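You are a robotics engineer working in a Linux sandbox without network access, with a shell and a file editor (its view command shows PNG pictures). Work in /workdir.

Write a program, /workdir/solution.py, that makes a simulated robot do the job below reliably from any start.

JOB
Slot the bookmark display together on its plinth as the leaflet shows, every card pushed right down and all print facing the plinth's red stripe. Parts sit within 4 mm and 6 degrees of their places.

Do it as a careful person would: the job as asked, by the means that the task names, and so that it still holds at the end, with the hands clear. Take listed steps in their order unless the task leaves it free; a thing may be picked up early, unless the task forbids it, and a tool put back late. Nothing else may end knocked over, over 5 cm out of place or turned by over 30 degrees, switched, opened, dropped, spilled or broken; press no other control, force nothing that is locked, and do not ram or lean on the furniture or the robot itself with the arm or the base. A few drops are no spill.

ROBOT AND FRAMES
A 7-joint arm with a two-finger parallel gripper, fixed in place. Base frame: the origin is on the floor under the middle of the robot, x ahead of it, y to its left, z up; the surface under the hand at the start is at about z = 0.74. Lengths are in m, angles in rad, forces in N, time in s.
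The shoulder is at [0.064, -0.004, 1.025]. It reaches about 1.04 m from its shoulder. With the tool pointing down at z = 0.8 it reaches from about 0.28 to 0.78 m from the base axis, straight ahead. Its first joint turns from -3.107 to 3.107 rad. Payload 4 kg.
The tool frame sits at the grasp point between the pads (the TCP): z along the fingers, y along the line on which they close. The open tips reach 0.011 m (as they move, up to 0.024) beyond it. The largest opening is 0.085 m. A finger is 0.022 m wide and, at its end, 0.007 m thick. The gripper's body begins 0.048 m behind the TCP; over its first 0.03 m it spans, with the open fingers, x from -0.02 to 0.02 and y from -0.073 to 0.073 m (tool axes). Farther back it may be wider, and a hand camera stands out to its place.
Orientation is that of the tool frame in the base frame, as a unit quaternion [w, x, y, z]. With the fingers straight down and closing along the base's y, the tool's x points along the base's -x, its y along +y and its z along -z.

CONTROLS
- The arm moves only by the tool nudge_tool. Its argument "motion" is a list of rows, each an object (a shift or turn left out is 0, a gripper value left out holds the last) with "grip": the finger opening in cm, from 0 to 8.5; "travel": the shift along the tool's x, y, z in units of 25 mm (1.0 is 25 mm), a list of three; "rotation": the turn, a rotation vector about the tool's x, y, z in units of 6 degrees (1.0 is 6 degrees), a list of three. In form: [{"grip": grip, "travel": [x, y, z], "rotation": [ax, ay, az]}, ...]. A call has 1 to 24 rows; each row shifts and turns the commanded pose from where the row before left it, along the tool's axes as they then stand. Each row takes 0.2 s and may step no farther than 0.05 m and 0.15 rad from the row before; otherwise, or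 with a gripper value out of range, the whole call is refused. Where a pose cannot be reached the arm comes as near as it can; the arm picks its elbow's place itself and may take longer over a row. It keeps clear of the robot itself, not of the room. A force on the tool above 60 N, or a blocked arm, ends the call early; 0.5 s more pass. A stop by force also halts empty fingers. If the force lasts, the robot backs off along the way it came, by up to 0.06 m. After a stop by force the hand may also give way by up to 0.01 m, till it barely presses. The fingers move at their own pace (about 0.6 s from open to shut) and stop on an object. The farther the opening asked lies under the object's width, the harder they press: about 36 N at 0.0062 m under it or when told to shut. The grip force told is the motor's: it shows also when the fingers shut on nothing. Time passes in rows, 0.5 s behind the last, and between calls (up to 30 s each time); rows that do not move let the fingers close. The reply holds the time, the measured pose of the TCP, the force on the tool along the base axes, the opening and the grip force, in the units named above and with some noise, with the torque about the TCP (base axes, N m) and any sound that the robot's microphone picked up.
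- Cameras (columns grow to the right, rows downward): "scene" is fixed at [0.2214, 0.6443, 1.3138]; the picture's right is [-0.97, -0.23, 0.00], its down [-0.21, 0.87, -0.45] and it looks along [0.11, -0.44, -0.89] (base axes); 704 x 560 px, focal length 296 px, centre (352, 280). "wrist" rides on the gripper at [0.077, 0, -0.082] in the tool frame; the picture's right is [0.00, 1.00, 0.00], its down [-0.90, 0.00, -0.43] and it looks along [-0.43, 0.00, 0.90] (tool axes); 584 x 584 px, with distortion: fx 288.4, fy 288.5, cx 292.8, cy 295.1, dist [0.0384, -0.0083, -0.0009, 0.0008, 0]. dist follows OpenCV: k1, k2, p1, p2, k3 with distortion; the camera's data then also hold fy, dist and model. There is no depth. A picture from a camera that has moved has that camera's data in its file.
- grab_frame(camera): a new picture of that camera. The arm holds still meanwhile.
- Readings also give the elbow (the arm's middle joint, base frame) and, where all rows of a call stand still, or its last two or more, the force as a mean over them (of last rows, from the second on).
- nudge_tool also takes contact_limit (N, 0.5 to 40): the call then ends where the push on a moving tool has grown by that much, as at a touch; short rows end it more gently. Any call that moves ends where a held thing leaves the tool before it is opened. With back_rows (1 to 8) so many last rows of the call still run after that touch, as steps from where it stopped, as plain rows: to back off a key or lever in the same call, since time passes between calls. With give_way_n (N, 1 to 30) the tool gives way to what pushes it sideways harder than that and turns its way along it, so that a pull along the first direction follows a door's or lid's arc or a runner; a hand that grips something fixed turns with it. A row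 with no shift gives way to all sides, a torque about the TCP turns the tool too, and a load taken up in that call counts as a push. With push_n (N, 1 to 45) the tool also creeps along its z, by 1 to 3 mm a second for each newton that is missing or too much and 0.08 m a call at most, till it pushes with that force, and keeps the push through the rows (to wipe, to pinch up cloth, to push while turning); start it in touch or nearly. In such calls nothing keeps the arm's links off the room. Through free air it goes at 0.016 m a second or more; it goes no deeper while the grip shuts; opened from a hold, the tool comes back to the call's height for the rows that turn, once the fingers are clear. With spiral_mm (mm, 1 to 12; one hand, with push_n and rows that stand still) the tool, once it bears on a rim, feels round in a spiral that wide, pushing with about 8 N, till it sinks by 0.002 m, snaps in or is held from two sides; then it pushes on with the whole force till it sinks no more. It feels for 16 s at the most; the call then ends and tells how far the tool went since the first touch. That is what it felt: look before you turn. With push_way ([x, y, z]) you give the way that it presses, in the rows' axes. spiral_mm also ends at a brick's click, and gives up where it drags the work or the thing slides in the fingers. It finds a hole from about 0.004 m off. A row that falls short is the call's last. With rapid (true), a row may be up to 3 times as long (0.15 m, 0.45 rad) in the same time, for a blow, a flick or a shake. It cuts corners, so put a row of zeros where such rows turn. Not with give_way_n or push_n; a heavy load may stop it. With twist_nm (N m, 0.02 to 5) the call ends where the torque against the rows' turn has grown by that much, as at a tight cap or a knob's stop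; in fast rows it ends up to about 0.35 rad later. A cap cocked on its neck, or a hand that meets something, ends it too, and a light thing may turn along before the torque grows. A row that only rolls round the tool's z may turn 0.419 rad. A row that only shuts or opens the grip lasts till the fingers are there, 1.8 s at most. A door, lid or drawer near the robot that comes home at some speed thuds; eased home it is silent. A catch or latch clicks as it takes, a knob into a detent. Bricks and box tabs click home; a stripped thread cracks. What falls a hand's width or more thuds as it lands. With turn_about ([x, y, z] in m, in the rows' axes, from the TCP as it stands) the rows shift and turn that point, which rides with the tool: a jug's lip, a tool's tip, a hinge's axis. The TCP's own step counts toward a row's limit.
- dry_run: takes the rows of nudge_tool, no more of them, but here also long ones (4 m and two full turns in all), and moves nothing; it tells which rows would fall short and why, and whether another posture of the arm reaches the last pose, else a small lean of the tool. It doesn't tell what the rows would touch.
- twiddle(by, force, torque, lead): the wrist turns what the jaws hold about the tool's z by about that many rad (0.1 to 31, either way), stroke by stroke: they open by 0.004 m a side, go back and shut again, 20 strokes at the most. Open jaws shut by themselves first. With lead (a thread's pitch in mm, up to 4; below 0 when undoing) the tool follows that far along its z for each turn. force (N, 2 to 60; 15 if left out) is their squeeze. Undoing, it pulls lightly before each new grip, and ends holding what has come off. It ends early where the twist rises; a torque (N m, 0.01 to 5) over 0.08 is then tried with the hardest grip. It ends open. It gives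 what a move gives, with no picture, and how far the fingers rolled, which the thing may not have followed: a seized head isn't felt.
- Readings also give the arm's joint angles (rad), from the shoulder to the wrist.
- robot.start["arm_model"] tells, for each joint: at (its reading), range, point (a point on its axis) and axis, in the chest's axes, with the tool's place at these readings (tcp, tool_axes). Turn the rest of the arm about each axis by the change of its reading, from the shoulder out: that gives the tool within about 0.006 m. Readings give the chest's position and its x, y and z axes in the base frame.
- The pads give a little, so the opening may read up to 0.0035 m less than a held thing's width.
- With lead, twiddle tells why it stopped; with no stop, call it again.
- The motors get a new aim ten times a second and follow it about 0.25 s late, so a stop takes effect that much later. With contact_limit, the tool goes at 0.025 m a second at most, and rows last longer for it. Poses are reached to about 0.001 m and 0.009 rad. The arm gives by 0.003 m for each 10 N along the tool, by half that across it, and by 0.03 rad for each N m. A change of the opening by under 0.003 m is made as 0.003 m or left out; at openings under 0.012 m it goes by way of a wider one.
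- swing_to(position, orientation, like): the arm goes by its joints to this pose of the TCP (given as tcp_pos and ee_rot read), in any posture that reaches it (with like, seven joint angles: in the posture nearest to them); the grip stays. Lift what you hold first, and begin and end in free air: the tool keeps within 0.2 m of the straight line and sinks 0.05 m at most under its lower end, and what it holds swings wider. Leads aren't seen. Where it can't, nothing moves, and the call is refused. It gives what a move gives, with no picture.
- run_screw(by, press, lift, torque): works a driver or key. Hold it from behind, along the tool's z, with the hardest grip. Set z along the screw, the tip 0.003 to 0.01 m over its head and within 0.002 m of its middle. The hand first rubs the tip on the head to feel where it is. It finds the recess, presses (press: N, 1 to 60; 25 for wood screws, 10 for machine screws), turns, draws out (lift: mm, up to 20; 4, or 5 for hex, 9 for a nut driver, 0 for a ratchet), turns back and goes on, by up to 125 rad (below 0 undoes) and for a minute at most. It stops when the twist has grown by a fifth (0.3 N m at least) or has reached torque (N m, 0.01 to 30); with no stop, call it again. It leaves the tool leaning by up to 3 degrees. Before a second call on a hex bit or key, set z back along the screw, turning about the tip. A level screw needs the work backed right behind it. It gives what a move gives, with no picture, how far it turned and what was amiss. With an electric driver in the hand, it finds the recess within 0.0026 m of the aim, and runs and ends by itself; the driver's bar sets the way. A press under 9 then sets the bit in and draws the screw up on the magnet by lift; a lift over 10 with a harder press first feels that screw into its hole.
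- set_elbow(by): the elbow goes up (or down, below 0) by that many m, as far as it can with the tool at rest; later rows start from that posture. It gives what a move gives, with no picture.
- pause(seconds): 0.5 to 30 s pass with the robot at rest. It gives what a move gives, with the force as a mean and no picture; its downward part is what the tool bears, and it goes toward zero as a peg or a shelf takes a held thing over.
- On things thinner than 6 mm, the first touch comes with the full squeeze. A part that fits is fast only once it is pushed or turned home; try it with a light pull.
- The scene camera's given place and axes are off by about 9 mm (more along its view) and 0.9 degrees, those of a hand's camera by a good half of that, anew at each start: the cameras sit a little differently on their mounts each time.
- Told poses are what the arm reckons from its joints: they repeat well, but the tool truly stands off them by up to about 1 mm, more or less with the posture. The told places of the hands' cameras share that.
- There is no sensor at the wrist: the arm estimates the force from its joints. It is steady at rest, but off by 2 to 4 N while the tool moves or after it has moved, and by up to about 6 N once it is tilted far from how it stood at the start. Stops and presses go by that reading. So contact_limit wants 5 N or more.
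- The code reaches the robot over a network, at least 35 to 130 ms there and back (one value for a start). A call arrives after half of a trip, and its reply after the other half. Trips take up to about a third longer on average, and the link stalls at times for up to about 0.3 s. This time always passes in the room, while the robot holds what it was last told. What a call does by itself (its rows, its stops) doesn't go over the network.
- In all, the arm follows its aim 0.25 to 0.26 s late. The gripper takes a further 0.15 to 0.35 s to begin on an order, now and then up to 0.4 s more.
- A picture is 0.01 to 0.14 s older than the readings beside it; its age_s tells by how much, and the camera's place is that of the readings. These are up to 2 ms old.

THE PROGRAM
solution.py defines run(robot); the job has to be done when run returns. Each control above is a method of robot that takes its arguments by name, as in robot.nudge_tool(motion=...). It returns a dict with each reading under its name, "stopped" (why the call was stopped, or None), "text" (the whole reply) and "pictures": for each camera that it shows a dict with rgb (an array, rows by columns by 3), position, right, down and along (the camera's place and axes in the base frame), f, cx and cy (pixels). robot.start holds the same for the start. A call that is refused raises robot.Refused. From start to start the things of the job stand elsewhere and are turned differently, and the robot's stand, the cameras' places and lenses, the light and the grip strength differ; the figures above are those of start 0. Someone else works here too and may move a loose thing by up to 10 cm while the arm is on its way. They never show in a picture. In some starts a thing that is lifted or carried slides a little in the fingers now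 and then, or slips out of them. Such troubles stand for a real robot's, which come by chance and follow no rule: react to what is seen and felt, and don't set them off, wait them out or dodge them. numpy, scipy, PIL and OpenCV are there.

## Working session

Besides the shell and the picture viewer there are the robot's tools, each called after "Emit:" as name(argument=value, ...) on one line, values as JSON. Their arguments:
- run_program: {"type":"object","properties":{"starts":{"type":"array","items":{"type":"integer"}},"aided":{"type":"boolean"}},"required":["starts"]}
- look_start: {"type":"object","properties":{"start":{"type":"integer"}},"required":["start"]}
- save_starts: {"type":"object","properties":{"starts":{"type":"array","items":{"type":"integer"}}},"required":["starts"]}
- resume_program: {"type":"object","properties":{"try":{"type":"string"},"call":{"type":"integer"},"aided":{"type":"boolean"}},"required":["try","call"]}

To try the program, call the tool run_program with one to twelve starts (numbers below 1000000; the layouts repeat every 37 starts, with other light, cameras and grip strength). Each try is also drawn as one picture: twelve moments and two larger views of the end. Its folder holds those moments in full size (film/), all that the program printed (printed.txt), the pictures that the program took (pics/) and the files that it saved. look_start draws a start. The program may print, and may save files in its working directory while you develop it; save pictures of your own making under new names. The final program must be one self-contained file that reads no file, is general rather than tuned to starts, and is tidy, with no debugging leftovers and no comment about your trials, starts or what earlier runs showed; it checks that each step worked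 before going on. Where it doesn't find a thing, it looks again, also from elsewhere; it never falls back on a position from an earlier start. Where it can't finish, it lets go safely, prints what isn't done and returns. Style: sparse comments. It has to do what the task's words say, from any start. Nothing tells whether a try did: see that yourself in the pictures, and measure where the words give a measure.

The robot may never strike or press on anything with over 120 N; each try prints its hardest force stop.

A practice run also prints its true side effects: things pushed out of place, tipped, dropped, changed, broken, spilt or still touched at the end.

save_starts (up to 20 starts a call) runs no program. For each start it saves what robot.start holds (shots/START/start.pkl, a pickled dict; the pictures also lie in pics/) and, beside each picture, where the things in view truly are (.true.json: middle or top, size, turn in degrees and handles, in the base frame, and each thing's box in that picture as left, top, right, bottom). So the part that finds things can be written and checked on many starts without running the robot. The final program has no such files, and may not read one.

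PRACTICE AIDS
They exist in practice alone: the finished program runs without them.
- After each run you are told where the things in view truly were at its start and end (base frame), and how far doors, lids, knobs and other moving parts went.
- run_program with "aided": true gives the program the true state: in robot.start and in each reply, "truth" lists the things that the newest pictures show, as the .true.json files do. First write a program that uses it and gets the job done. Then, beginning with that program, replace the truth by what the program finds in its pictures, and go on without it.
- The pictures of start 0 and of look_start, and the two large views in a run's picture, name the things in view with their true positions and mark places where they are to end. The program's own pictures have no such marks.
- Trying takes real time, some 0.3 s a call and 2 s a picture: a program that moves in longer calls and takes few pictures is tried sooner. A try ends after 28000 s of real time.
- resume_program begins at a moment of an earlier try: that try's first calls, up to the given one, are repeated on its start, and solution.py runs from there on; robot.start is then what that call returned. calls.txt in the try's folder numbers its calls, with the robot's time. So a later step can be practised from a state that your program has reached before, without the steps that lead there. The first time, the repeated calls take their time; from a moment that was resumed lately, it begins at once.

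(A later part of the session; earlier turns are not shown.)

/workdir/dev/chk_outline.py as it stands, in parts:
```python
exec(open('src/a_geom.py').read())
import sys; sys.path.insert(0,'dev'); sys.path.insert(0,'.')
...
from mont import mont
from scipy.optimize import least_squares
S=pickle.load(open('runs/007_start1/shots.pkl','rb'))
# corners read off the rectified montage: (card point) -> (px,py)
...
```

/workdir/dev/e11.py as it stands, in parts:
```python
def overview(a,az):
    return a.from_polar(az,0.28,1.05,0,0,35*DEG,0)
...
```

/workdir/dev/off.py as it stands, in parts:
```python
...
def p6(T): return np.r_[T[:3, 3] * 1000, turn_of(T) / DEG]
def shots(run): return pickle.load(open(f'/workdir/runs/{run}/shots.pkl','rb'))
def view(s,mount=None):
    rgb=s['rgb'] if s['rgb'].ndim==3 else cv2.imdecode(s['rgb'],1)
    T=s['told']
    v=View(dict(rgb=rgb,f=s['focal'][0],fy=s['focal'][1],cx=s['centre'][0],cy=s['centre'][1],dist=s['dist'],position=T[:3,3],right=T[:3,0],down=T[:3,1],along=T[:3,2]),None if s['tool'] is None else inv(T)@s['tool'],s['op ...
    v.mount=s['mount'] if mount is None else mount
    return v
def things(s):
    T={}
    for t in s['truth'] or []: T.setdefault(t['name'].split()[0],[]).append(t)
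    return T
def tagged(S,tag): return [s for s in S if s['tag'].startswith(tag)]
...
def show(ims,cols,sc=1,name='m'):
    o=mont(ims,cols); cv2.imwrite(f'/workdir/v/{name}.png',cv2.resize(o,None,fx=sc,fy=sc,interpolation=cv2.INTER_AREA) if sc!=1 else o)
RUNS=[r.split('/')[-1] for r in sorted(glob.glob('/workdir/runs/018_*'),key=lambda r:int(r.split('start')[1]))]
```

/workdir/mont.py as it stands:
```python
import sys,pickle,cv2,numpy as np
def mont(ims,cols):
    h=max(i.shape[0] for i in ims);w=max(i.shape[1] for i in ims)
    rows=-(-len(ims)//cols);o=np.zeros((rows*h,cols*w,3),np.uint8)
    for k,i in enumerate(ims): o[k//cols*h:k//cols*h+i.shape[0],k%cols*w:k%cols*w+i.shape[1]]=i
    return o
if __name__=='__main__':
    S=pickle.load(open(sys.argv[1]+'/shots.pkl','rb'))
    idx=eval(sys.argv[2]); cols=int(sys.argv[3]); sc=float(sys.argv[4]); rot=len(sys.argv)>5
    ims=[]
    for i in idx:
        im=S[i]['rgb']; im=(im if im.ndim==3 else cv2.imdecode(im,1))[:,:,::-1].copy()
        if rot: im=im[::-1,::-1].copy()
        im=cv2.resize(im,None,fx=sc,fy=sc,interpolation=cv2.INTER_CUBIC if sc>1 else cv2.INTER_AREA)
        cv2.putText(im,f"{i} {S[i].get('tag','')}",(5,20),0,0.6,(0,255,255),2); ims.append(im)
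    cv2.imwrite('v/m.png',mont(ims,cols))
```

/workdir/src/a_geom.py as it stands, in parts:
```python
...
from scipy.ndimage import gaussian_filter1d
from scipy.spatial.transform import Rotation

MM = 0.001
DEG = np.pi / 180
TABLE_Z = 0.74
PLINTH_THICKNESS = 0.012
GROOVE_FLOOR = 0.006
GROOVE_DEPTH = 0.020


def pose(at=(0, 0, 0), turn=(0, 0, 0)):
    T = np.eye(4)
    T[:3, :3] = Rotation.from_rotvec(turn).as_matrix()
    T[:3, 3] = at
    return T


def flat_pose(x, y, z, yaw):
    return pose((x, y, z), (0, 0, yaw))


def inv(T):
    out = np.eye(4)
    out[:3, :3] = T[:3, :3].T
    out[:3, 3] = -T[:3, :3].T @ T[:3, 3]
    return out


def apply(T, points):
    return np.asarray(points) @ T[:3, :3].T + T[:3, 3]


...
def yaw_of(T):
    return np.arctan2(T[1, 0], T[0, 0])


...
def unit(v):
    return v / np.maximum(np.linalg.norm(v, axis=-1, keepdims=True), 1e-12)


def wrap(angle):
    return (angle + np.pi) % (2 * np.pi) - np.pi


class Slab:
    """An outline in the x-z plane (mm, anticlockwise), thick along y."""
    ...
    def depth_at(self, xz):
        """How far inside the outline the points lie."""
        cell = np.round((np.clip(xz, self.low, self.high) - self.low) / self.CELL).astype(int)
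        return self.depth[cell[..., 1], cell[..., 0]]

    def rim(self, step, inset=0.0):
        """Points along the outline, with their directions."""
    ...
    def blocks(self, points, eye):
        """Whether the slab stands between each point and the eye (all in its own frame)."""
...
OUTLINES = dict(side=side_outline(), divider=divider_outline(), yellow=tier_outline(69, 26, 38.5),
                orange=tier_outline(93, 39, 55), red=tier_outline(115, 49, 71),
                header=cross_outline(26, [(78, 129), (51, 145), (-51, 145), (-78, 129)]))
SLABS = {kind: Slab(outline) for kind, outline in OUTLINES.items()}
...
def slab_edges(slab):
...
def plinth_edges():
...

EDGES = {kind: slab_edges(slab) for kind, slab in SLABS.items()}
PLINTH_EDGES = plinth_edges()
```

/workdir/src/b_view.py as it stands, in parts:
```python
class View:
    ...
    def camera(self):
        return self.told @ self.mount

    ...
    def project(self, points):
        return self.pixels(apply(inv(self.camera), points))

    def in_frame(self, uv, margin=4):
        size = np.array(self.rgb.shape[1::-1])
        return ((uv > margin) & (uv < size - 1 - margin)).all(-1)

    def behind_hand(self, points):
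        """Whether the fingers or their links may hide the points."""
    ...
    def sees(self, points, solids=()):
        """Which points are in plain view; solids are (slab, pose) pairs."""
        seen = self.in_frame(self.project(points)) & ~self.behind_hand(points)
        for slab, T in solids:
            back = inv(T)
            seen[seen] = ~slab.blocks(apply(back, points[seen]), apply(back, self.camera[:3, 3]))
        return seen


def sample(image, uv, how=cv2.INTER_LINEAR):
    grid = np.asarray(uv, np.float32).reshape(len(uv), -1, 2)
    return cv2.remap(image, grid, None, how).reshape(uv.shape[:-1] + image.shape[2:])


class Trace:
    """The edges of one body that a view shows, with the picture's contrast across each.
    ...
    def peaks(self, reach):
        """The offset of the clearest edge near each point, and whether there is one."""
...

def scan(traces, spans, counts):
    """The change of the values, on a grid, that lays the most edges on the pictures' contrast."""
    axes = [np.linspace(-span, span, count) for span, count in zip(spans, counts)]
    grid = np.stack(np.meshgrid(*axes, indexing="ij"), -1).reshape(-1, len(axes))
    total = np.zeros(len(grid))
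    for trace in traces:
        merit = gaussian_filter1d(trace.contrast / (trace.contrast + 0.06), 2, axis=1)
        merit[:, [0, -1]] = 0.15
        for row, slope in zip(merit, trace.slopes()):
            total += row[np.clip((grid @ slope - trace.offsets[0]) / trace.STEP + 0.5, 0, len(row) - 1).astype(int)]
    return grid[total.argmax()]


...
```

View /workdir/v/m.png

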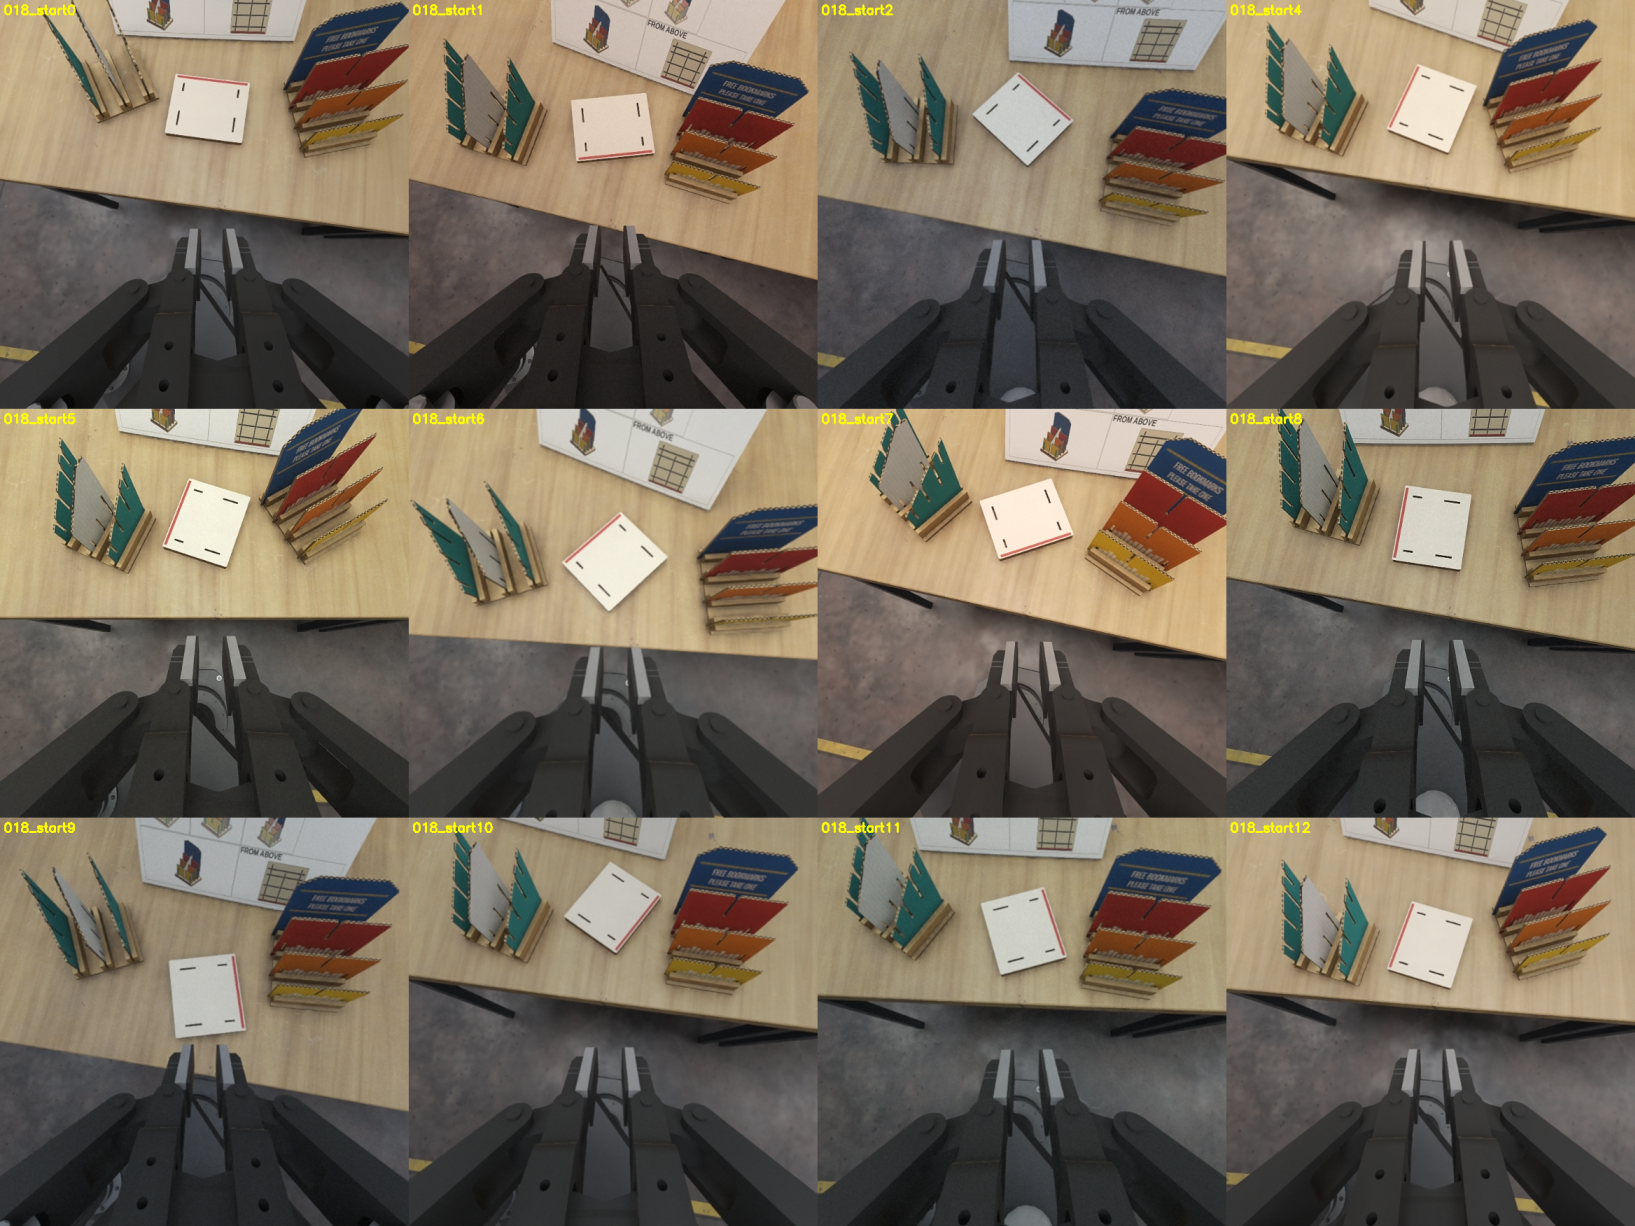

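View /workdir/v/n.png

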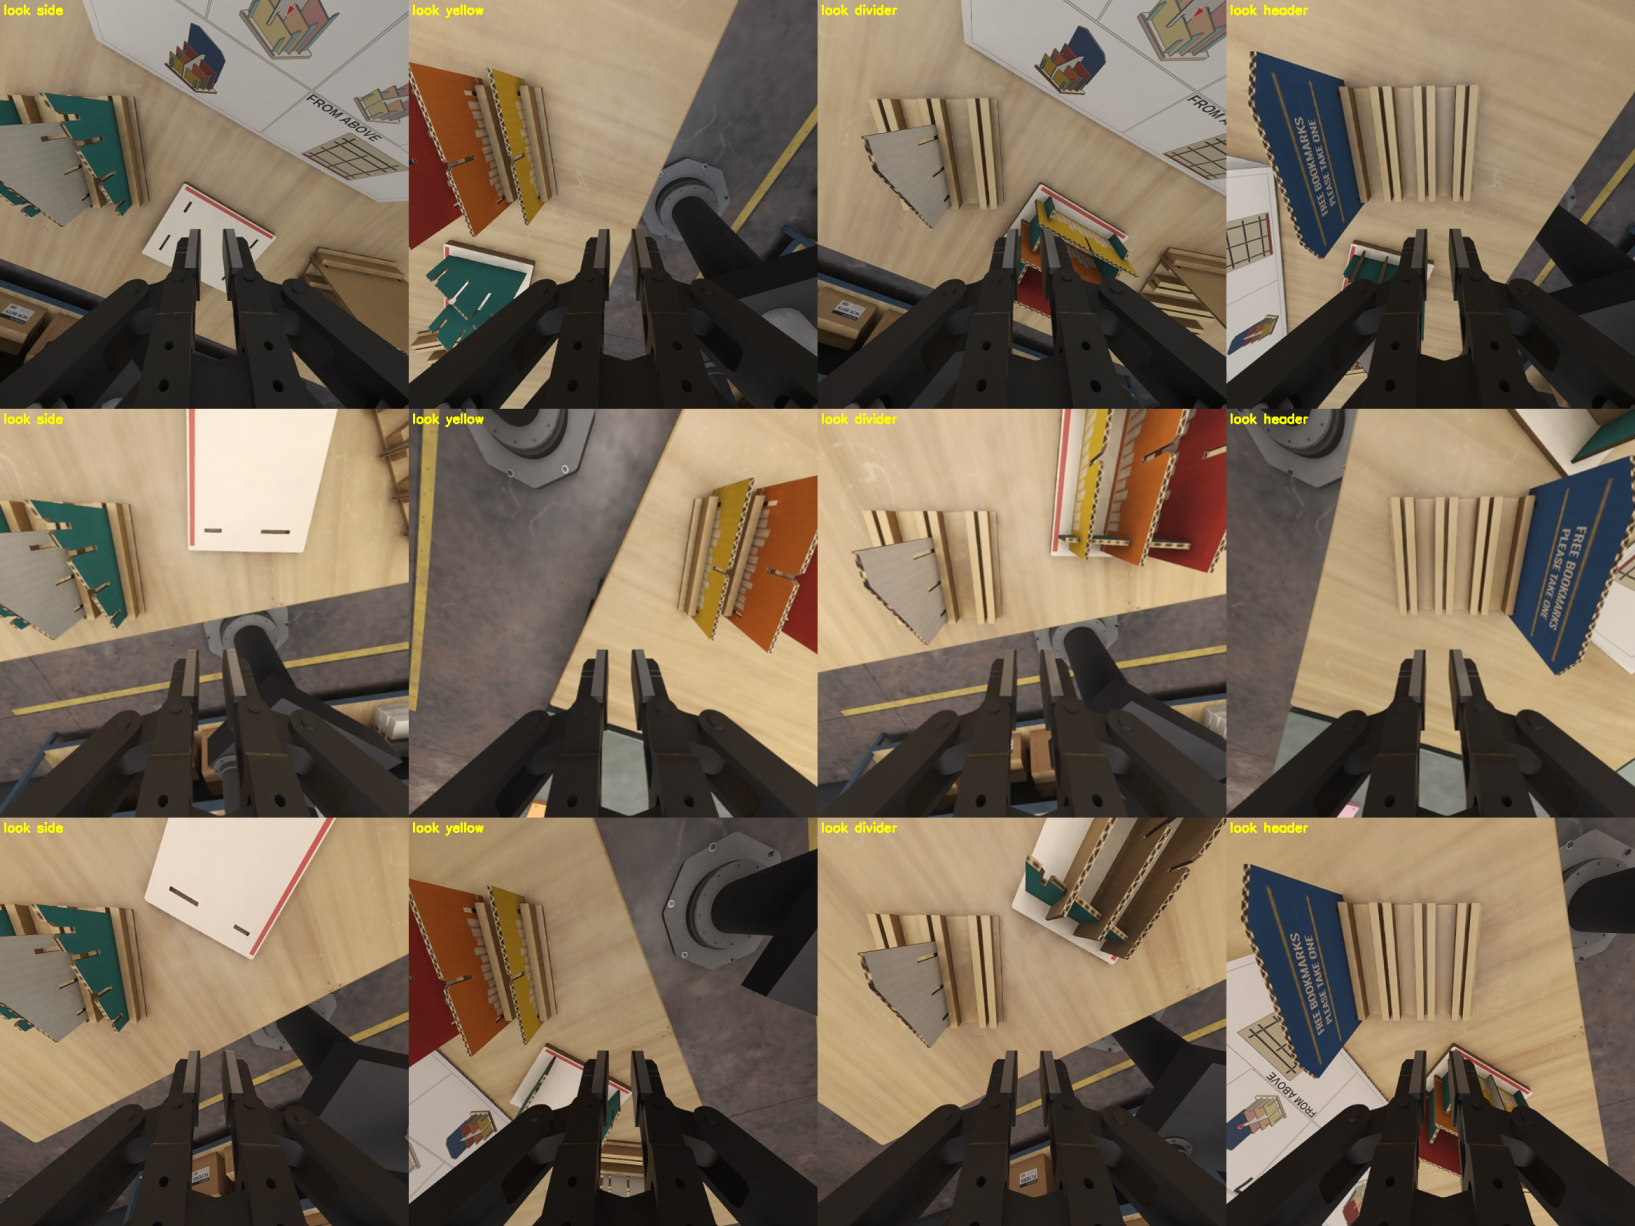

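```bash
cd /workdir && cat >> dev/off.py << 'EOF'
def true_card(t):
    k=t['name'].split()[0]
    o=SLABS[k].outline; mid=(o.min(0)+o.max(0))/2
    yaw=t['yaw']*DEG
    return k,flat_pose(*t['centre'],yaw)
def start_cards(S):
    T={}
    for s in tagged(S,'overview'):
        for k,v in things(s).items():
            if len(v)>=len(T.get(k,[])): T[k]=v
    out=[]
    for k in SLABS:
        for t in T.get(k,[]):
            o=SLABS[k].outline; mid=(o.min(0)+o.max(0))/2
            out.append((k,flat_pose(*t['centre'][:2],0.746-o[:,1].min(),(t['yaw']+(90 if k in('side','divider') else 0))*DEG)@pose((-mid[0],0,0))))
    return out,T
EOF
cat > /tmp/a.py << 'EOF'
exec(open('/workdir/dev/off.py').read())
res={}
for r in RUNS:
    S=shots(r); cards,T=start_cards(S); solids=[(SLABS[k],C) for k,C in cards]
    mount=S[-1]['mount']
    for s in tagged(S,'overview'):
        v=view(s,mount)
        t=T['display'][0]; P=flat_pose(*t['centre'][:2],0.752,t['yaw']*DEG)
        def col(p): 
            p=p[v.sees(p,solids)]
            return np.median(sample(v.rgb,v.project(p)),0) if len(p)>4 else None
        g=np.stack(np.meshgrid(np.linspace(-.04,.04,5),np.linspace(-.04,.04,5),[0]),-1).reshape(-1,3)
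        cs=dict(white=col(apply(P,g)),stripe=col(apply(P,np.c_[np.linspace(-.07,.07,9),np.full(9,-.0668),np.zeros(9)])),table=col(apply(P,np.array([(0.125*np.cos(a),0.125*np.sin(a),-0.012) for a in np.arange(0,6.28,.3)]))))
        for k,C in cards:
            e=apply(inv(C),v.camera[:3,3]); 
            if abs(e[1])<0.07 or (k not in('side','divider') and e[1]>0): continue
            g=np.stack(np.meshgrid(np.arange(-.08,.08,.006),[np.sign(e[1])*.0025],np.arange(.04,.14,.006)),-1).reshape(-1,3); g=g[SLABS[k].depth_at(g[:,::2])>0.006]
            cs[k]=col(apply(C,g))
        for k,c in cs.items():
            if c is not None: res.setdefault(k,[]).append(c)
for k,c in res.items():
    c=np.array(c); ch=np.c_[np.log((c[:,0]+8)/(c[:,1]+8)),np.log((c[:,2]+8)/(c[:,1]+8)),c.max(1)]
    print(k,len(c),c.mean(0),'chroma',ch.mean(0),ch.min(0),ch.max(0))
# rails
ims=[]
for r in ['018_start0','018_start7']:
    S=shots(r); cards,T=start_cards(S)
    for tag,i in (('look header',0),('look divider',1)):
        s=tagged(S,tag)[0]; v=view(s)
        ts=things(s)['grooved']; c=things(s)[tag.split()[1]][0]; t=min(ts,key=lambda t:np.linalg.norm(np.subtract(t['centre'],c['centre'])))
        H=flat_pose(*t['centre'][:2],0.766,t['yaw']*DEG)
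        g=np.stack(np.meshgrid(np.arange(-100,100,.25),np.arange(-100,100,.25),[0]),-1)[:,:,0]*MM
        im=np.ascontiguousarray(sample(v.rgb,v.project(apply(H,g)),cv2.INTER_CUBIC).clip(0,255).astype(np.uint8)[:,:,::-1])
        prof=im[:,250:550].mean((1,2)); d=np.gradient(gaussian_filter1d(prof,2))
        print(r,tag,[(round(k*.25-100,1),int(d[k])) for k in range(1,799) if abs(d[k])>3 and abs(d[k])>=abs(d[k-1]) and abs(d[k])>abs(d[k+1])])
        ims.append(im)
show(ims,4,0.5)
EOF
python3 /tmp/a.py
```

```text
white 36 [220.38 214.59 201.25] chroma [  0.02  -0.06 220.66] [ -0.01  -0.09 176.85] [  0.08  -0.02 255.  ]
stripe 36 [177.02 100.04  91.08] chroma [  0.54  -0.09 177.02] [  0.23  -0.16 136.52] [  0.67  -0.01 219.29]
table 36 [177.81 157.5  123.57] chroma [  0.11  -0.23 177.81] [  0.09  -0.29 137.04] [  0.17  -0.18 224.79]
side 23 [33.73 75.06 70.71] chroma [-0.69 -0.05 75.17] [-0.77 -0.1  63.03] [-0.54  0.02 95.02]
divider 21 [139.82 135.82 127.11] chroma [  0.03  -0.06 140.3 ] [ -0.03  -0.11 121.71] [  0.1   -0.01 175.49]
yellow 29 [134.61 103.2   28.32] chroma [  0.25  -1.12 134.61] [  0.17  -1.28 112.02] [  0.33  -0.9  167.39]
orange 28 [119.07  61.09  23.67] chroma [  0.61  -0.78 119.07] [ 0.52 -0.85 95.71] [  0.69  -0.64 145.01]
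red 24 [98.17 32.11 26.38] chroma [ 0.97 -0.15 98.17] [ 0.89 -0.2  80.47] [  1.04  -0.1  117.46]
header 25 [33.36 49.09 68.39] chroma [-0.32  0.29 68.39] [-0.38  0.24 58.47] [-0.22  0.35 84.75]
018_start0 look header [(-83.5, 5), (-74.0, -16), (-69.0, 15), (-59.2, -13), (-57.2, 5), (-36.0, 9), (-26.2, -14), (-21.2, 16), (-12.0, -6), (8.5, -5), (11.5, 14), (21.5, -16), (26.2, 16), (35.8, -5), (52.8, -6), (59.2, 7), (69.0, -8), (97.8, 5), (99.2, -3)]
018_start0 look divider [(-78.8, -3), (-77.0, 3), (-67.8, 11), (-58.0, -15), (-53.0, 16), (-43.5, -6), (-19.8, -4), (-13.2, 7), (-3.8, -3), (81.5, -4), (88.2, 5)]
018_start7 look header [(-83.0, 4), (-73.5, -18), (-68.8, 15), (-59.0, -15), (-57.0, 7), (-35.2, 7), (-26.0, -12), (-22.5, -3), (-20.8, 16), (-11.5, -7), (9.0, -8), (12.2, 15), (22.2, -16), (27.0, 18), (36.2, -5), (53.5, -9), (60.0, 9), (69.8, -10), (99.0, 4)]
018_start7 look divider [(-76.8, -6), (-75.2, 5), (-68.8, -4), (-66.0, 14), (-56.0, -16), (-51.2, 18), (-41.5, -6), (-17.8, -6), (-11.2, 8), (-1.8, -4), (92.5, 5)]
```

View /workdir/v/m.png

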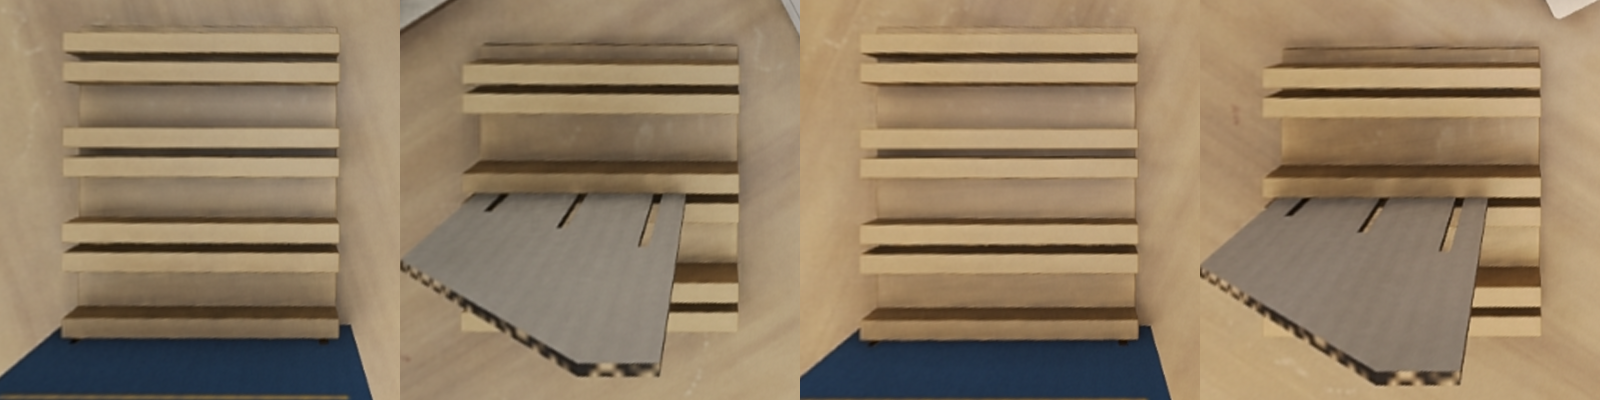

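```bash
cd /workdir && python3 - << 'EOF'
s=open('src/a_geom.py').read()
s=s.replace('''EDGES = {kind: slab_edges(slab) for kind, slab in SLABS.items()}
PLINTH_EDGES = plinth_edges()
''','''EDGES = {kind: slab_edges(slab) for kind, slab in SLABS.items()}
EDGES["plinth"] = plinth_edges()
SLABS["rails"] = Slab([(-70, 0), (70, 0), (70, 20), (-70, 20)], 24.6)
''')
open('src/a_geom.py','w').write(s)
s=open('src/b_view.py').read()
s=s.replace('''solids are (slab, pose) pairs."""''','''solids are (kind, pose) pairs."""''')
s=s.replace('''        for slab, T in solids:
            back = inv(T)
            seen[seen] = ~slab.blocks(apply(back, points[seen]), apply(back, self.camera[:3, 3]))
''','''        for kind, T in solids:
            if kind in SLABS:
                back = inv(T)
                seen[seen] = ~SLABS[kind].blocks(apply(back, points[seen]), apply(back, self.camera[:3, 3]))
''')
s=s[:s.index('def scan(')]
s+='''def scan(traces, spans):
    """The change of the values, on a grid, that lays the most edges on the pictures' contrast."""
    count = {1: 41, 2: 25, 3: 17}.get(np.count_nonzero(spans), 9)
    axes = [np.linspace(-span, span, count if span else 1) for span in spans]
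    grid = np.stack(np.meshgrid(*axes, indexing="ij"), -1).reshape(-1, len(axes))
    total = np.zeros(len(grid))
    for trace in traces:
        merit = gaussian_filter1d(trace.contrast / (trace.contrast + 0.06), 2, axis=1)
        merit[:, [0, -1]] = 0.15
        for row, slope in zip(merit, trace.slopes()):
            total += row[np.clip((grid @ slope - trace.offsets[0]) / trace.STEP + 0.5, 0, len(row) - 1).astype(int)]
    return grid[total.argmax()]


def put(T, parts):
    """Parts, as (kind, pose) pairs, taken from the frame T to the frame that T stands in."""
    return [(kind, T @ local) for kind, local in parts]


class Fit:
    """The pose of a body, made of parts, that lays its edges on those in the views.

    `spans` is how far to scan from the guess and `spread` how far from it the body is likely to be,
    each along and about the body's axes. `share` of the `count` edge points in view were found."""

    def __init__(self, views, parts, guess, spans, spread, others=()):
        def placer(view, local):
            start = inv(view.camera) @ guess
            return lambda values: start @ pose(values[:3], values[3:]) @ local

        def traces_at(values, reach):
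            solids = put(guess @ pose(values[:3], values[3:]), parts) + list(others)
            return [Trace(view, EDGES[kind], placer(view, local), values, solids, reach)
                    for view in views for kind, local in parts if kind in EDGES]

        values = np.zeros(6)
        if np.any(spans):
            scale = max(view.focal[0] / np.linalg.norm(view.camera[:3, 3] - guess[:3, 3]) for view in views)
            values = scan(traces_at(values, scale * (1.5 * max(spans[:3]) + 0.1 * max(spans[3:]))), spans)
        for reach in (3, 2, 1.5):
            traces = traces_at(values, reach)
            offsets, found = (np.concatenate(column) for column in zip(*(trace.peaks(reach) for trace in traces)))
            slopes = np.concatenate([trace.slopes() for trace in traces])
            change = np.zeros(6)
            for _ in range(6):
                weighted = slopes.T * found / (1 + ((offsets - slopes @ change) / (0.3 * reach)) ** 2)
                change = np.linalg.solve(weighted @ slopes + np.diag(np.power(spread, -2.0)),
                                         weighted @ offsets - values / np.square(spread))
            values = values + change
        self.values, self.pose = values, guess @ pose(values[:3], values[3:])
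        self.count = len(found)
        self.share = np.sum(found & (np.abs(offsets - slopes @ change) < 0.9)) / max(self.count, 1)

    def good(self, share=0.7, count=40):
        return self.share >= share and self.count >= count


def fit_standing(views, parts, guess, span, others=()):
    """The fit of a body that stands on the table."""
    return Fit(views, parts, guess, (span, span, 0, 0, 0, span / 0.12), (0.05, 0.05, 0.5 * MM, 1e-4, 1e-4, 0.5), others)


def calibrate(views, seen_at):
    """The hand camera's seat on its mount and the plinth's pose, from where each view seems to show the plinth.

    Also gives the misfit in pixels, which is large if the plinth was moved in between."""
    points = EDGES["plinth"].points[::6]
    shown = [points[view.sees(apply(T, points))] for view, T in zip(views, seen_at)]
    pixels = [view.project(apply(T, at)) for view, T, at in zip(views, seen_at, shown)]
    start = flat_pose(*seen_at[-1][:2, 3], PLINTH_TOP, yaw_of(seen_at[-1]))

    def poses(v):
        return pose(v[:3], v[3:6]), start @ flat_pose(v[6], v[7], 0, v[8])

    def misses(v):
        mount, plinth = poses(v)
        return np.concatenate([(view.pixels(apply(inv(view.told @ mount) @ plinth, at)) - uv).ravel()
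                               for view, at, uv in zip(views, shown, pixels)])

    spread = np.repeat((4 * MM, 0.4 * DEG, 1.0), 3)
    best = least_squares(lambda v: np.r_[misses(v) / 2, v / spread], np.zeros(9), x_scale=0.01).x
    return *poses(best), np.sqrt(np.mean(misses(best) ** 2))
'''
open('src/b_view.py','w').write(s)
s=open('src/a_geom.py').read()
s=s.replace("from scipy.spatial","from scipy.optimize import least_squares\nfrom scipy.spatial")
s=s.replace("""PLINTH_THICKNESS = 0.012
GROOVE_FLOOR = 0.006
GROOVE_DEPTH = 0.020
""","""PLINTH_TOP = TABLE_Z + 0.012
GROOVE_FLOOR = TABLE_Z + 0.006
""")
open('src/a_geom.py','w').write(s)
EOF
cat > src/b2_find.py << 'EOF'
EOF
rm src/b2_find.py
cat > src/d_find.py << 'EOF'


# Logs of red over green and of blue over green, against the table's, and how far they may stray.
HUES = dict(side=(-0.81, 0.18, 0.2), yellow=(0.13, -0.89, 0.2), orange=(0.49, -0.55, 0.17), red=(0.85, 0.08, 0.2),
            header=(-0.44, 0.52, 0.2), divider=(-0.09, 0.17, 0.07), plinth=(-0.09, 0.17, 0.07), stripe=(0.45, 0.14, 0.2))
WOOD = (0.12, -0.23)


def likeness(view, hue):
    """How like the hue each pixel is, from 0 to 1."""
    logs = np.log(cv2.GaussianBlur(view.rgb, (0, 0), 0.8) + 8)
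    chroma = logs[..., ::2] - logs[..., 1:2]
    wood = (np.abs(chroma - WOOD) < (0.12, 0.1)).all(2) & (logs[..., 1] > np.log(70))
    table, level = (np.median(chroma[wood], 0), np.median(logs[..., 1][wood])) if wood.any() else (WOOD, 5.0)
    *centre, spread = HUES[hue]
    like = np.exp(-0.5 * np.sum((chroma - table - centre) ** 2, 2) / spread ** 2)
    floor = {"divider": -0.65, "plinth": -0.1}.get(hue)
    return np.float32(like if floor is None else like * np.clip((logs[..., 1] - level - floor) / 0.2, 0, 1))


def marks_of(kind, T):
    """Points that show a part's colour and points just outside of it, as (hue, point, weight)."""
    if kind == "plinth":
        grid = np.array([(x, y, 0) for x in (-94, -76, -40, 0, 40, 76, 94) for y in (-81, -57, -20, 20, 63, 81)]) * MM
        outside = (np.abs(grid[:, :2]) > (0.085, 0.072)).any(1)
        groups = [(kind, grid[~outside], 1), (kind, grid[outside], -1),
                  ("stripe", [(x * MM, -66.8 * MM, 0) for x in range(-70, 71, 20)], 1)]
    else:
        heights = np.arange(0.78, 0.98, 0.012) - T[2, 3]
        grid = np.array([(x, 0, z) for x in np.arange(-7, 8) * 0.012 for z in heights])
        depth = SLABS[kind].depth_at(grid[:, ::2])
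        outside = np.array([cv2.pointPolygonTest(cv2.convexHull(np.float32(OUTLINES[kind])), (x / MM, z / MM), True)
                            for x, _, z in grid])
        groups = [(kind, grid[(depth > 4 * MM) & (outside < 22)], 1), (kind, grid[(outside < -3) & (outside > -15)], -1)]
    return [(hue, point, sign / len(points)) for hue, points, sign in groups for point in apply(T, points)]


def search(views, parts, height, centre, radius, count=4):
    """The likeliest poses, by colour, of a body that stands upright within the radius of the centre."""
    cell, pad = 5 * MM, 40
    half = int(radius / cell)
    axis = np.arange(-half - pad, half + pad + 1) * cell
    floor = np.stack(np.meshgrid(axis + centre[0], axis + centre[1], 0, indexing="ij"), -1)[:, :, 0]
    marks = [mark for kind, T in put(pose((0, 0, height)), parts) if kind in HUES for mark in marks_of(kind, T)]
    likes = {hue: [likeness(view, hue) for view in views] for hue in {mark[0] for mark in marks}}
    layers = {}
    for level in {round(point[2] / MM) for _, point, _ in marks}:
        points = floor + (0, 0, level * MM)
        uvs = [view.project(points) for view in views]
        seen = [view.in_frame(uv) & ~view.behind_hand(points) for view, uv in zip(views, uvs)]
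        for hue in likes:
            total = sum(sample(like, uv) * shown for like, uv, shown in zip(likes[hue], uvs, seen))
            layers[hue, level] = np.float32(total / np.maximum(sum(seen), 1))
    yaws = np.arange(0, 360, 3) * DEG
    size = 2 * half + 1
    scores = np.zeros((len(yaws), size, size), np.float32)
    for score, yaw in zip(scores, yaws):
        turned = apply(flat_pose(0, 0, 0, yaw), [point for _, point, _ in marks])
        for (hue, point, weight), (i, j) in zip(marks, np.round(turned[:, :2] / cell).astype(int) + pad):
            score += np.float32(weight) * layers[hue, round(point[2] / MM)][i:i + size, j:j + size]
    poses = []
    for _ in range(count):
        k, i, j = np.unravel_index(scores.argmax(), scores.shape)
        poses.append(flat_pose(*floor[i + pad, j + pad, :2], height, yaws[k]))
        scores[np.abs(wrap(yaws - yaws[k])) < 10 * DEG, max(i - 3, 0):i + 4, max(j - 3, 0):j + 4] = -1
    return poses


class Hold:
    """A card between the fingers. The flutes in its cut edge show how it has slid since the first view."""

    STEP = 0.4 * MM

    def __init__(self, view, kind, card):
        self.kind = kind
        self.first = self.card = card
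        points, ways = SLABS[kind].rim(self.STEP)
        self.points = points + 0.1 * MM * np.cross(ways, (0, -1, 0))
        T = view.tool @ card
        facing = (unit(apply(inv(T), view.camera[:3, 3]) - points) * np.cross(ways, (0, -1, 0))).sum(1) > 0.25
        clear = (apply(card, points)[:, 0] > 0.016) & view.sees(apply(T, self.points), [(kind, T)])
        self.points = self.points[facing & clear & (np.abs(ways[:, 0]) > 0.5)]
        self.pattern = self.profiles(view, np.zeros((1, 3)))[0]
        self.match = 1.0

    def profiles(self, view, slides):
        """The edge's brightness pattern for each slide (along the tool's x and z, and about its y)."""
        x, _, z = apply(self.first, self.points).T
        along, down, turn = slides.T[:, :, None]
        flat = np.stack([along + x * np.cos(turn) + z * np.sin(turn), 0 * turn * x,
                         down + z * np.cos(turn) - x * np.sin(turn)], -1)
        grey = np.log(cv2.GaussianBlur(view.rgb.mean(2), (0, 0), sigmaX=1.5, sigmaY=0.6) + 15)
        level = sample(grey, view.pixels(apply(inv(view.camera) @ view.tool, flat)))
        level = level - gaussian_filter1d(level, 3 * MM / self.STEP, axis=1)
        return unit(level)

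    def update(self, view):
        best, spans, counts = np.array([0, 0.015, 0]), np.array([3.5 * MM, 0.024, 9 * DEG]), (11, 33, 19)
        for _ in range(4):
            axes = [np.linspace(-span, span, count) for span, count in zip(spans, counts)]
            slides = best + np.stack(np.meshgrid(*axes), -1).reshape(-1, 3)
            match = self.profiles(view, slides) @ self.pattern
            merit = match - 0.004 * (slides[:, 0] / MM) ** 2 - 0.0005 * (slides[:, 2] / DEG) ** 2
            best, self.match = slides[merit.argmax()], match[merit.argmax()]
            spans, counts = spans * 3 / (np.array(counts) - 1) * 1.5, (11, 11, 11)
        self.slide = best
        self.card = pose((best[0], 0, best[1]), (0, best[2], 0)) @ self.first
EOF
cat >> dev/off.py << 'EOF'
TIER_RACK=[(k,flat_pose(0,n*MM,0,0)) for k,n in (('yellow',-72),('orange',-24),('red',24),('header',72))]
SIDE_RACK=[('side',flat_pose(0,-55*MM,11*MM,0)),('side',flat_pose(0,55*MM,11*MM,0)),('divider',flat_pose(10*MM,0,0,0))]
def rails(parts): return [('rails',pose((0,T[1,3],0))) for k,T in parts]
EOF
sed -i 's/    for k in SLABS:/    for k in OUTLINES:/' dev/off.py
cat > /tmp/a.py << 'EOF'
exec(open('/workdir/dev/off.py').read())
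PL=[('plinth',np.eye(4))]
for r in RUNS:
    S=shots(r); cards,T=start_cards(S)
    ov=[view(s,np.eye(4)) for s in tagged(S,'overview')]
    t0=time.time()
    c=search(ov[1:2],PL,PLINTH_TOP,(0.4,0.4),0.45); t1=time.time()
    FREE=(0.05,0.05,0.01,0.02,0.02,0.5)
    fits=[Fit(ov[1:2],PL,g,(0.012,0.012,0,0,0,0.08),FREE) for g in c]
    f=max(fits,key=lambda f:f.share*f.count); t=T['display'][0]
    print(r,'search %.1f %.1f'%(t1-t0,time.time()-t1),[(round(f.share,2),f.count) for f in fits],p6(inv(flat_pose(*t['centre'][:2],0.752,t['yaw']*DEG))@c[0]))
    vs=[ov[1]]+[view(s,np.eye(4)) for s in tagged(S,'cal')]
    g=flat_pose(*f.pose[:2,3],PLINTH_TOP,yaw_of(f.pose))
    fs=[f]+[Fit([v],PL,g,(0.02,0.02,0.012,0,0,0),FREE) for v in vs[1:]]
    mount,P,mis=calibrate(vs,[f.pose for f in fs])
    print('   cal',[round(f.share,2) for f in fs],p6(mount),'old',p6(S[-1]['mount']),round(mis,2),p6(inv(flat_pose(*t['centre'][:2],0.752,t['yaw']*DEG))@P)[[0,1,5]])
    for v in ov: v.mount=mount
    for rack,k in ((TIER_RACK,'red'),(SIDE_RACK,'divider')):
        t0=time.time(); c=search(ov,rack,GROOVE_FLOOR,(0.4,0.4),0.45,3); t1=time.time()
        fits=[fit_standing(ov,rack+rails(rack),g,0.008) for g in c]; f=max(fits,key=lambda f:f.share)
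        C=dict(cards)[k]; L=dict(rack)[k]
        print('   ',k,'%.1f %.1f'%(t1-t0,time.time()-t1),[(round(f.share,2),f.count) for f in fits],p6(inv(C)@c[0]@L)[[0,1,5]],p6(inv(C)@f.pose@L)[[0,1,2,5]])
EOF
python3 /tmp/a.py
```

```text
018_start0 search 0.2 0.2 [(np.float64(1.0), 450), (np.float64(0.58), 450), (np.float64(0.59), 450), (np.float64(0.72), 450)] [-7.72 -3.67  0.    0.    0.    1.  ]
   cal [np.float64(1.0), np.float64(0.99), np.float64(1.0), np.float64(1.0)] [-2.7   0.79 -5.29 -0.45 -0.3  -0.06] old [-1.97 -0.19 -4.67 -0.57 -0.59  0.37] 0.12 [-0.11 -0.68  1.03]
    red 1.1 0.9 [(np.float64(0.76), 2394), (np.float64(0.45), 2360), (np.float64(0.4), 2498)] [0.74 2.5  2.  ] [0.68 2.98 0.78 0.76]
    divider 0.7 0.7 [(np.float64(0.57), 1760), (np.float64(0.18), 1512), (np.float64(0.29), 1601)] [-16.45   3.55  -5.  ] [-6.17  1.66 -1.04 -0.51]
018_start1 search 0.2 0.2 [(np.float64(1.0), 450), (np.float64(0.58), 450), (np.float64(0.58), 450), (np.float64(0.39), 450)] [-0.85  1.81  0.    0.    0.    1.  ]
   cal [np.float64(1.0), np.float64(1.0), np.float64(1.0), np.float64(1.0)] [ 1.66  4.17 -5.06  0.13  0.07  0.08] old [ 1.35  3.69 -4.62  0.08  0.18 -0.07] 0.12 [-0.44 -0.26 -0.22]
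    red 1.1 1.0 [(np.float64(0.8), 2764), (np.float64(0.38), 2752), (np.float64(0.36), 2553)] [ 0.46 -0.84 -1.  ] [ 0.04  0.25 -1.4   0.2 ]
    divider 0.7 0.7 [(np.float64(0.71), 2144), (np.float64(0.43), 2160), (np.float64(0.37), 2141)] [ 8.55 -0.97  0.  ] [10.96 -0.01 -0.94 -0.03]
018_start2 search 0.2 0.2 [(np.float64(1.0), 450), (np.float64(0.63), 450), (np.float64(0.58), 450), (np.float64(0.63), 450)] [6.14 4.83 0.   0.   0.   0.  ]
   cal [np.float64(1.0), np.float64(0.95), np.float64(0.96), np.float64(0.95)] [ 3.86 -3.31  1.43  0.18 -0.17 -0.17] old [ 4.24 -4.42  2.45  0.06 -0.36  0.18] 0.21 [ 0.56  0.58 -0.11]
    red 1.1 0.9 [(np.float64(0.78), 2555), (np.float64(0.36), 2460), (np.float64(0.37), 2707)] [-0.74 -3.64 -1.  ] [-0.38  0.31 -1.51  0.47]
    divider 0.7 0.7 [(np.float64(0.67), 2104), (np.float64(0.41), 2157), (np.float64(0.61), 2100)] [ 1.71 -2.11  2.  ] [10.18  0.93 -1.85  0.1 ]
018_start4 search 0.1 0.2 [(np.float64(1.0), 450), (np.float64(0.62), 450), (np.float64(0.58), 450), (np.float64(0.59), 450)] [ 3.43  3.77  0.    0.    0.   -1.  ]
   cal [np.float64(1.0), np.float64(0.96), np.float64(0.98), np.float64(0.97)] [-3.17 -3.43  2.43  0.26  0.1   0.34] old [-3.31 -4.08  2.98  0.18  0.14  0.29] 0.16 [0.72 0.01 0.27]
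    red 1.0 0.9 [(np.float64(0.79), 2788), (np.float64(0.39), 2750), (np.float64(0.39), 2689)] [-2.88 -5.49  2.  ] [-0.22 -0.37 -0.84 -0.12]
    divider 0.7 0.7 [(np.float64(0.65), 2096), (np.float64(0.39), 2118), (np.float64(0.63), 2090)] [ 5.86 -3.29  3.  ] [10.17 -0.7  -0.75  0.  ]
018_start5 search 0.1 0.2 [(np.float64(1.0), 450), (np.float64(0.63), 450), (np.float64(0.59), 450), (np.float64(0.43), 450)] [-10.28  -0.55   0.     0.     0.     1.  ]
   cal [np.float64(1.0), np.float64(1.0), np.float64(1.0), np.float64(1.0)] [-3.02  3.56  4.42 -0.17 -0.06  0.11] old [-3.03  2.91  4.91 -0.25 -0.04  0.04] 0.1 [-0.1   0.45 -0.15]
    red 1.0 0.8 [(np.float64(0.86), 2434), (np.float64(0.48), 2513), (np.float64(0.48), 2346)] [-0.55 -0.99  0.  ] [ 0.12 -0.7  -0.32  0.26]
    divider 0.7 0.7 [(np.float64(0.73), 2205), (np.float64(0.44), 2188), (np.float64(0.38), 2221)] [10.57 -2.84  2.  ] [11.07 -0.17 -0.69 -0.38]
018_start6 search 0.1 0.2 [(np.float64(1.0), 450), (np.float64(0.58), 450), (np.float64(0.58), 450), (np.float64(0.59), 450)] [1.1  2.96 0.   0.   0.   1.  ]
   cal [np.float64(1.0), np.float64(0.91), np.float64(0.95), np.float64(0.92)] [-0.52 -1.37  8.93  0.38 -0.01 -0.1 ] old [-0.72 -0.9   8.82  0.46  0.11 -0.38] 0.16 [-0.13  0.72 -0.38]
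    red 1.1 0.9 [(np.float64(0.76), 2570), (np.float64(0.38), 2585), (np.float64(0.42), 2670)] [-0.52 -2.41  2.  ] [ 0.16 -0.61 -1.14  0.07]
    divider 0.7 0.7 [(np.float64(0.69), 2085), (np.float64(0.31), 2008), (np.float64(0.41), 2136)] [ 3.93 -1.76 -1.  ] [10.98 -0.63 -1.71 -0.19]
018_start7 search 0.1 0.2 [(np.float64(1.0), 450), (np.float64(0.58), 450), (np.float64(0.59), 450), (np.float64(0.59), 450)] [ 7.5  -1.35  0.    0.    0.   -2.  ]
   cal [np.float64(1.0), np.float64(0.65), np.float64(1.0), np.float64(1.0)] [-2.05 -1.    1.   -0.29 -0.4  -0.29] old [-2.65 -1.8  -1.   -0.51 -0.43 -0.27] 0.56 [ 0.51  1.14 -0.52]
    red 1.1 0.8 [(np.float64(0.85), 2002), (np.float64(0.48), 2042), (np.float64(0.4), 2073)] [-0.08  1.53  1.  ] [-0.53  2.71 -2.18 -0.28]
    divider 0.7 0.7 [(np.float64(0.65), 1866), (np.float64(0.4), 1834), (np.float64(0.47), 1790)] [ 4.16 -3.18  5.  ] [11.82  1.69 -1.8  -0.23]
018_start8 search 0.2 0.2 [(np.float64(1.0), 450), (np.float64(0.58), 450), (np.float64(0.46), 450), (np.float64(1.0), 450)] [-16.35  -4.67   0.     0.     0.     2.  ]
   cal [np.float64(1.0), np.float64(1.0), np.float64(1.0), np.float64(1.0)] [-2.56 -0.05  9.56 -1.06  0.11  0.1 ] old [-2.24 -2.74  6.35 -1.35  0.38  0.16] 0.17 [-0.09  0.15  0.33]
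    red 1.2 0.9 [(np.float64(0.9), 2378), (np.float64(0.49), 2371), (np.float64(0.43), 2539)] [-1.54 -1.56  2.  ] [ 0.5   1.16 -0.45  0.18]
    divider 0.7 0.9 [(np.float64(0.76), 1969), (np.float64(0.58), 1920), (np.float64(0.37), 2007)] [ 7.48 -3.48  0.  ] [11.63  0.14 -0.94  0.09]
018_start9 search 0.2 0.2 [(np.float64(1.0), 450), (np.float64(0.63), 414), (np.float64(0.58), 450), (np.float64(0.38), 450)] [ 5.83 -0.2   0.    0.    0.   -1.  ]
   cal [np.float64(1.0), np.float64(0.93), np.float64(0.96), np.float64(0.94)] [-0.32  3.57 -2.69  0.23 -0.15 -0.06] old [ 0.46  4.38 -2.66  0.37 -0.22 -0.34] 0.14 [ 0.18  0.3  -0.52]
    red 1.2 1.0 [(np.float64(0.71), 2684), (np.float64(0.36), 2670), (np.float64(0.36), 2779)] [ 1.34 -4.39  0.  ] [ 0.48 -0.38 -1.01  0.27]
    divider 0.8 0.8 [(np.float64(0.65), 1954), (np.float64(0.49), 2031), (np.float64(0.41), 1925)] [10.1  -1.97  0.  ] [11.32 -0.81 -1.82 -0.95]
018_start10 search 0.2 0.2 [(np.float64(1.0), 450), (np.float64(0.63), 450), (np.float64(0.58), 450), (np.float64(0.59), 450)] [ 5.5   4.67  0.    0.    0.   -1.  ]
   cal [np.float64(1.0), np.float64(0.95), np.float64(0.96), np.float64(0.94)] [ 3.69  2.26  2.85 -0.09 -0.02 -0.17] old [ 3.21  0.79  3.8  -0.28  0.1  -0.25] 0.12 [ 0.22  0.38 -0.17]
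    red 1.2 1.0 [(np.float64(0.79), 2656), (np.float64(0.33), 2619), (np.float64(0.61), 2610)] [-2.15 -3.69 -1.  ] [ 0.41  0.88 -2.29 -0.49]
    divider 0.9 0.8 [(np.float64(0.63), 2048), (np.float64(0.64), 2048), (np.float64(0.34), 2095)] [ 0.51 -5.15 -1.  ] [10.38 -0.72 -0.89 -0.04]
018_start11 search 0.1 0.2 [(np.float64(1.0), 450), (np.float64(0.58), 450), (np.float64(0.62), 450), (np.float64(0.59), 450)] [ 4.05 -3.55  0.    0.    0.    0.  ]
   cal [np.float64(1.0), np.float64(0.94), np.float64(0.96), np.float64(0.92)] [ 0.24  1.26 11.58  0.13 -0.23  0.18] old [-0.46  1.25 11.6   0.14 -0.11  0.24] 0.31 [ 0.55 -0.19  0.5 ]
    red 1.1 1.0 [(np.float64(0.73), 2560), (np.float64(0.39), 2496), (np.float64(0.33), 2619)] [0.31 0.58 2.  ] [-0.39  2.96 -1.8  -0.03]
    divider 0.7 0.7 [(np.float64(0.58), 1915), (np.float64(0.33), 1819), (np.float64(0.36), 1980)] [7.71 2.67 2.  ] [10.02  1.53 -2.29  0.16]
018_start12 search 0.2 0.2 [(np.float64(1.0), 450), (np.float64(0.62), 450), (np.float64(0.58), 450), (np.float64(0.35), 450)] [ 6.68 -0.64  0.    0.    0.    1.  ]
   cal [np.float64(1.0), np.float64(0.99), np.float64(1.0), np.float64(0.98)] [ 0.46  1.1  -2.61  0.26  0.2  -0.  ] old [ 0.46  0.35 -1.83  0.18  0.21 -0.04] 0.17 [-0.56 -0.31  0.15]
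    red 1.1 0.9 [(np.float64(0.8), 2634), (np.float64(0.34), 2700), (np.float64(0.36), 2640)] [-0.29 -2.4   0.  ] [ 0.55  0.26 -1.5  -0.22]
    divider 0.7 0.7 [(np.float64(0.7), 2217), (np.float64(0.45), 2218), (np.float64(0.35), 2260)] [ 9.17 -1.86  3.  ] [ 9.7  -0.13 -0.96  0.25]
```

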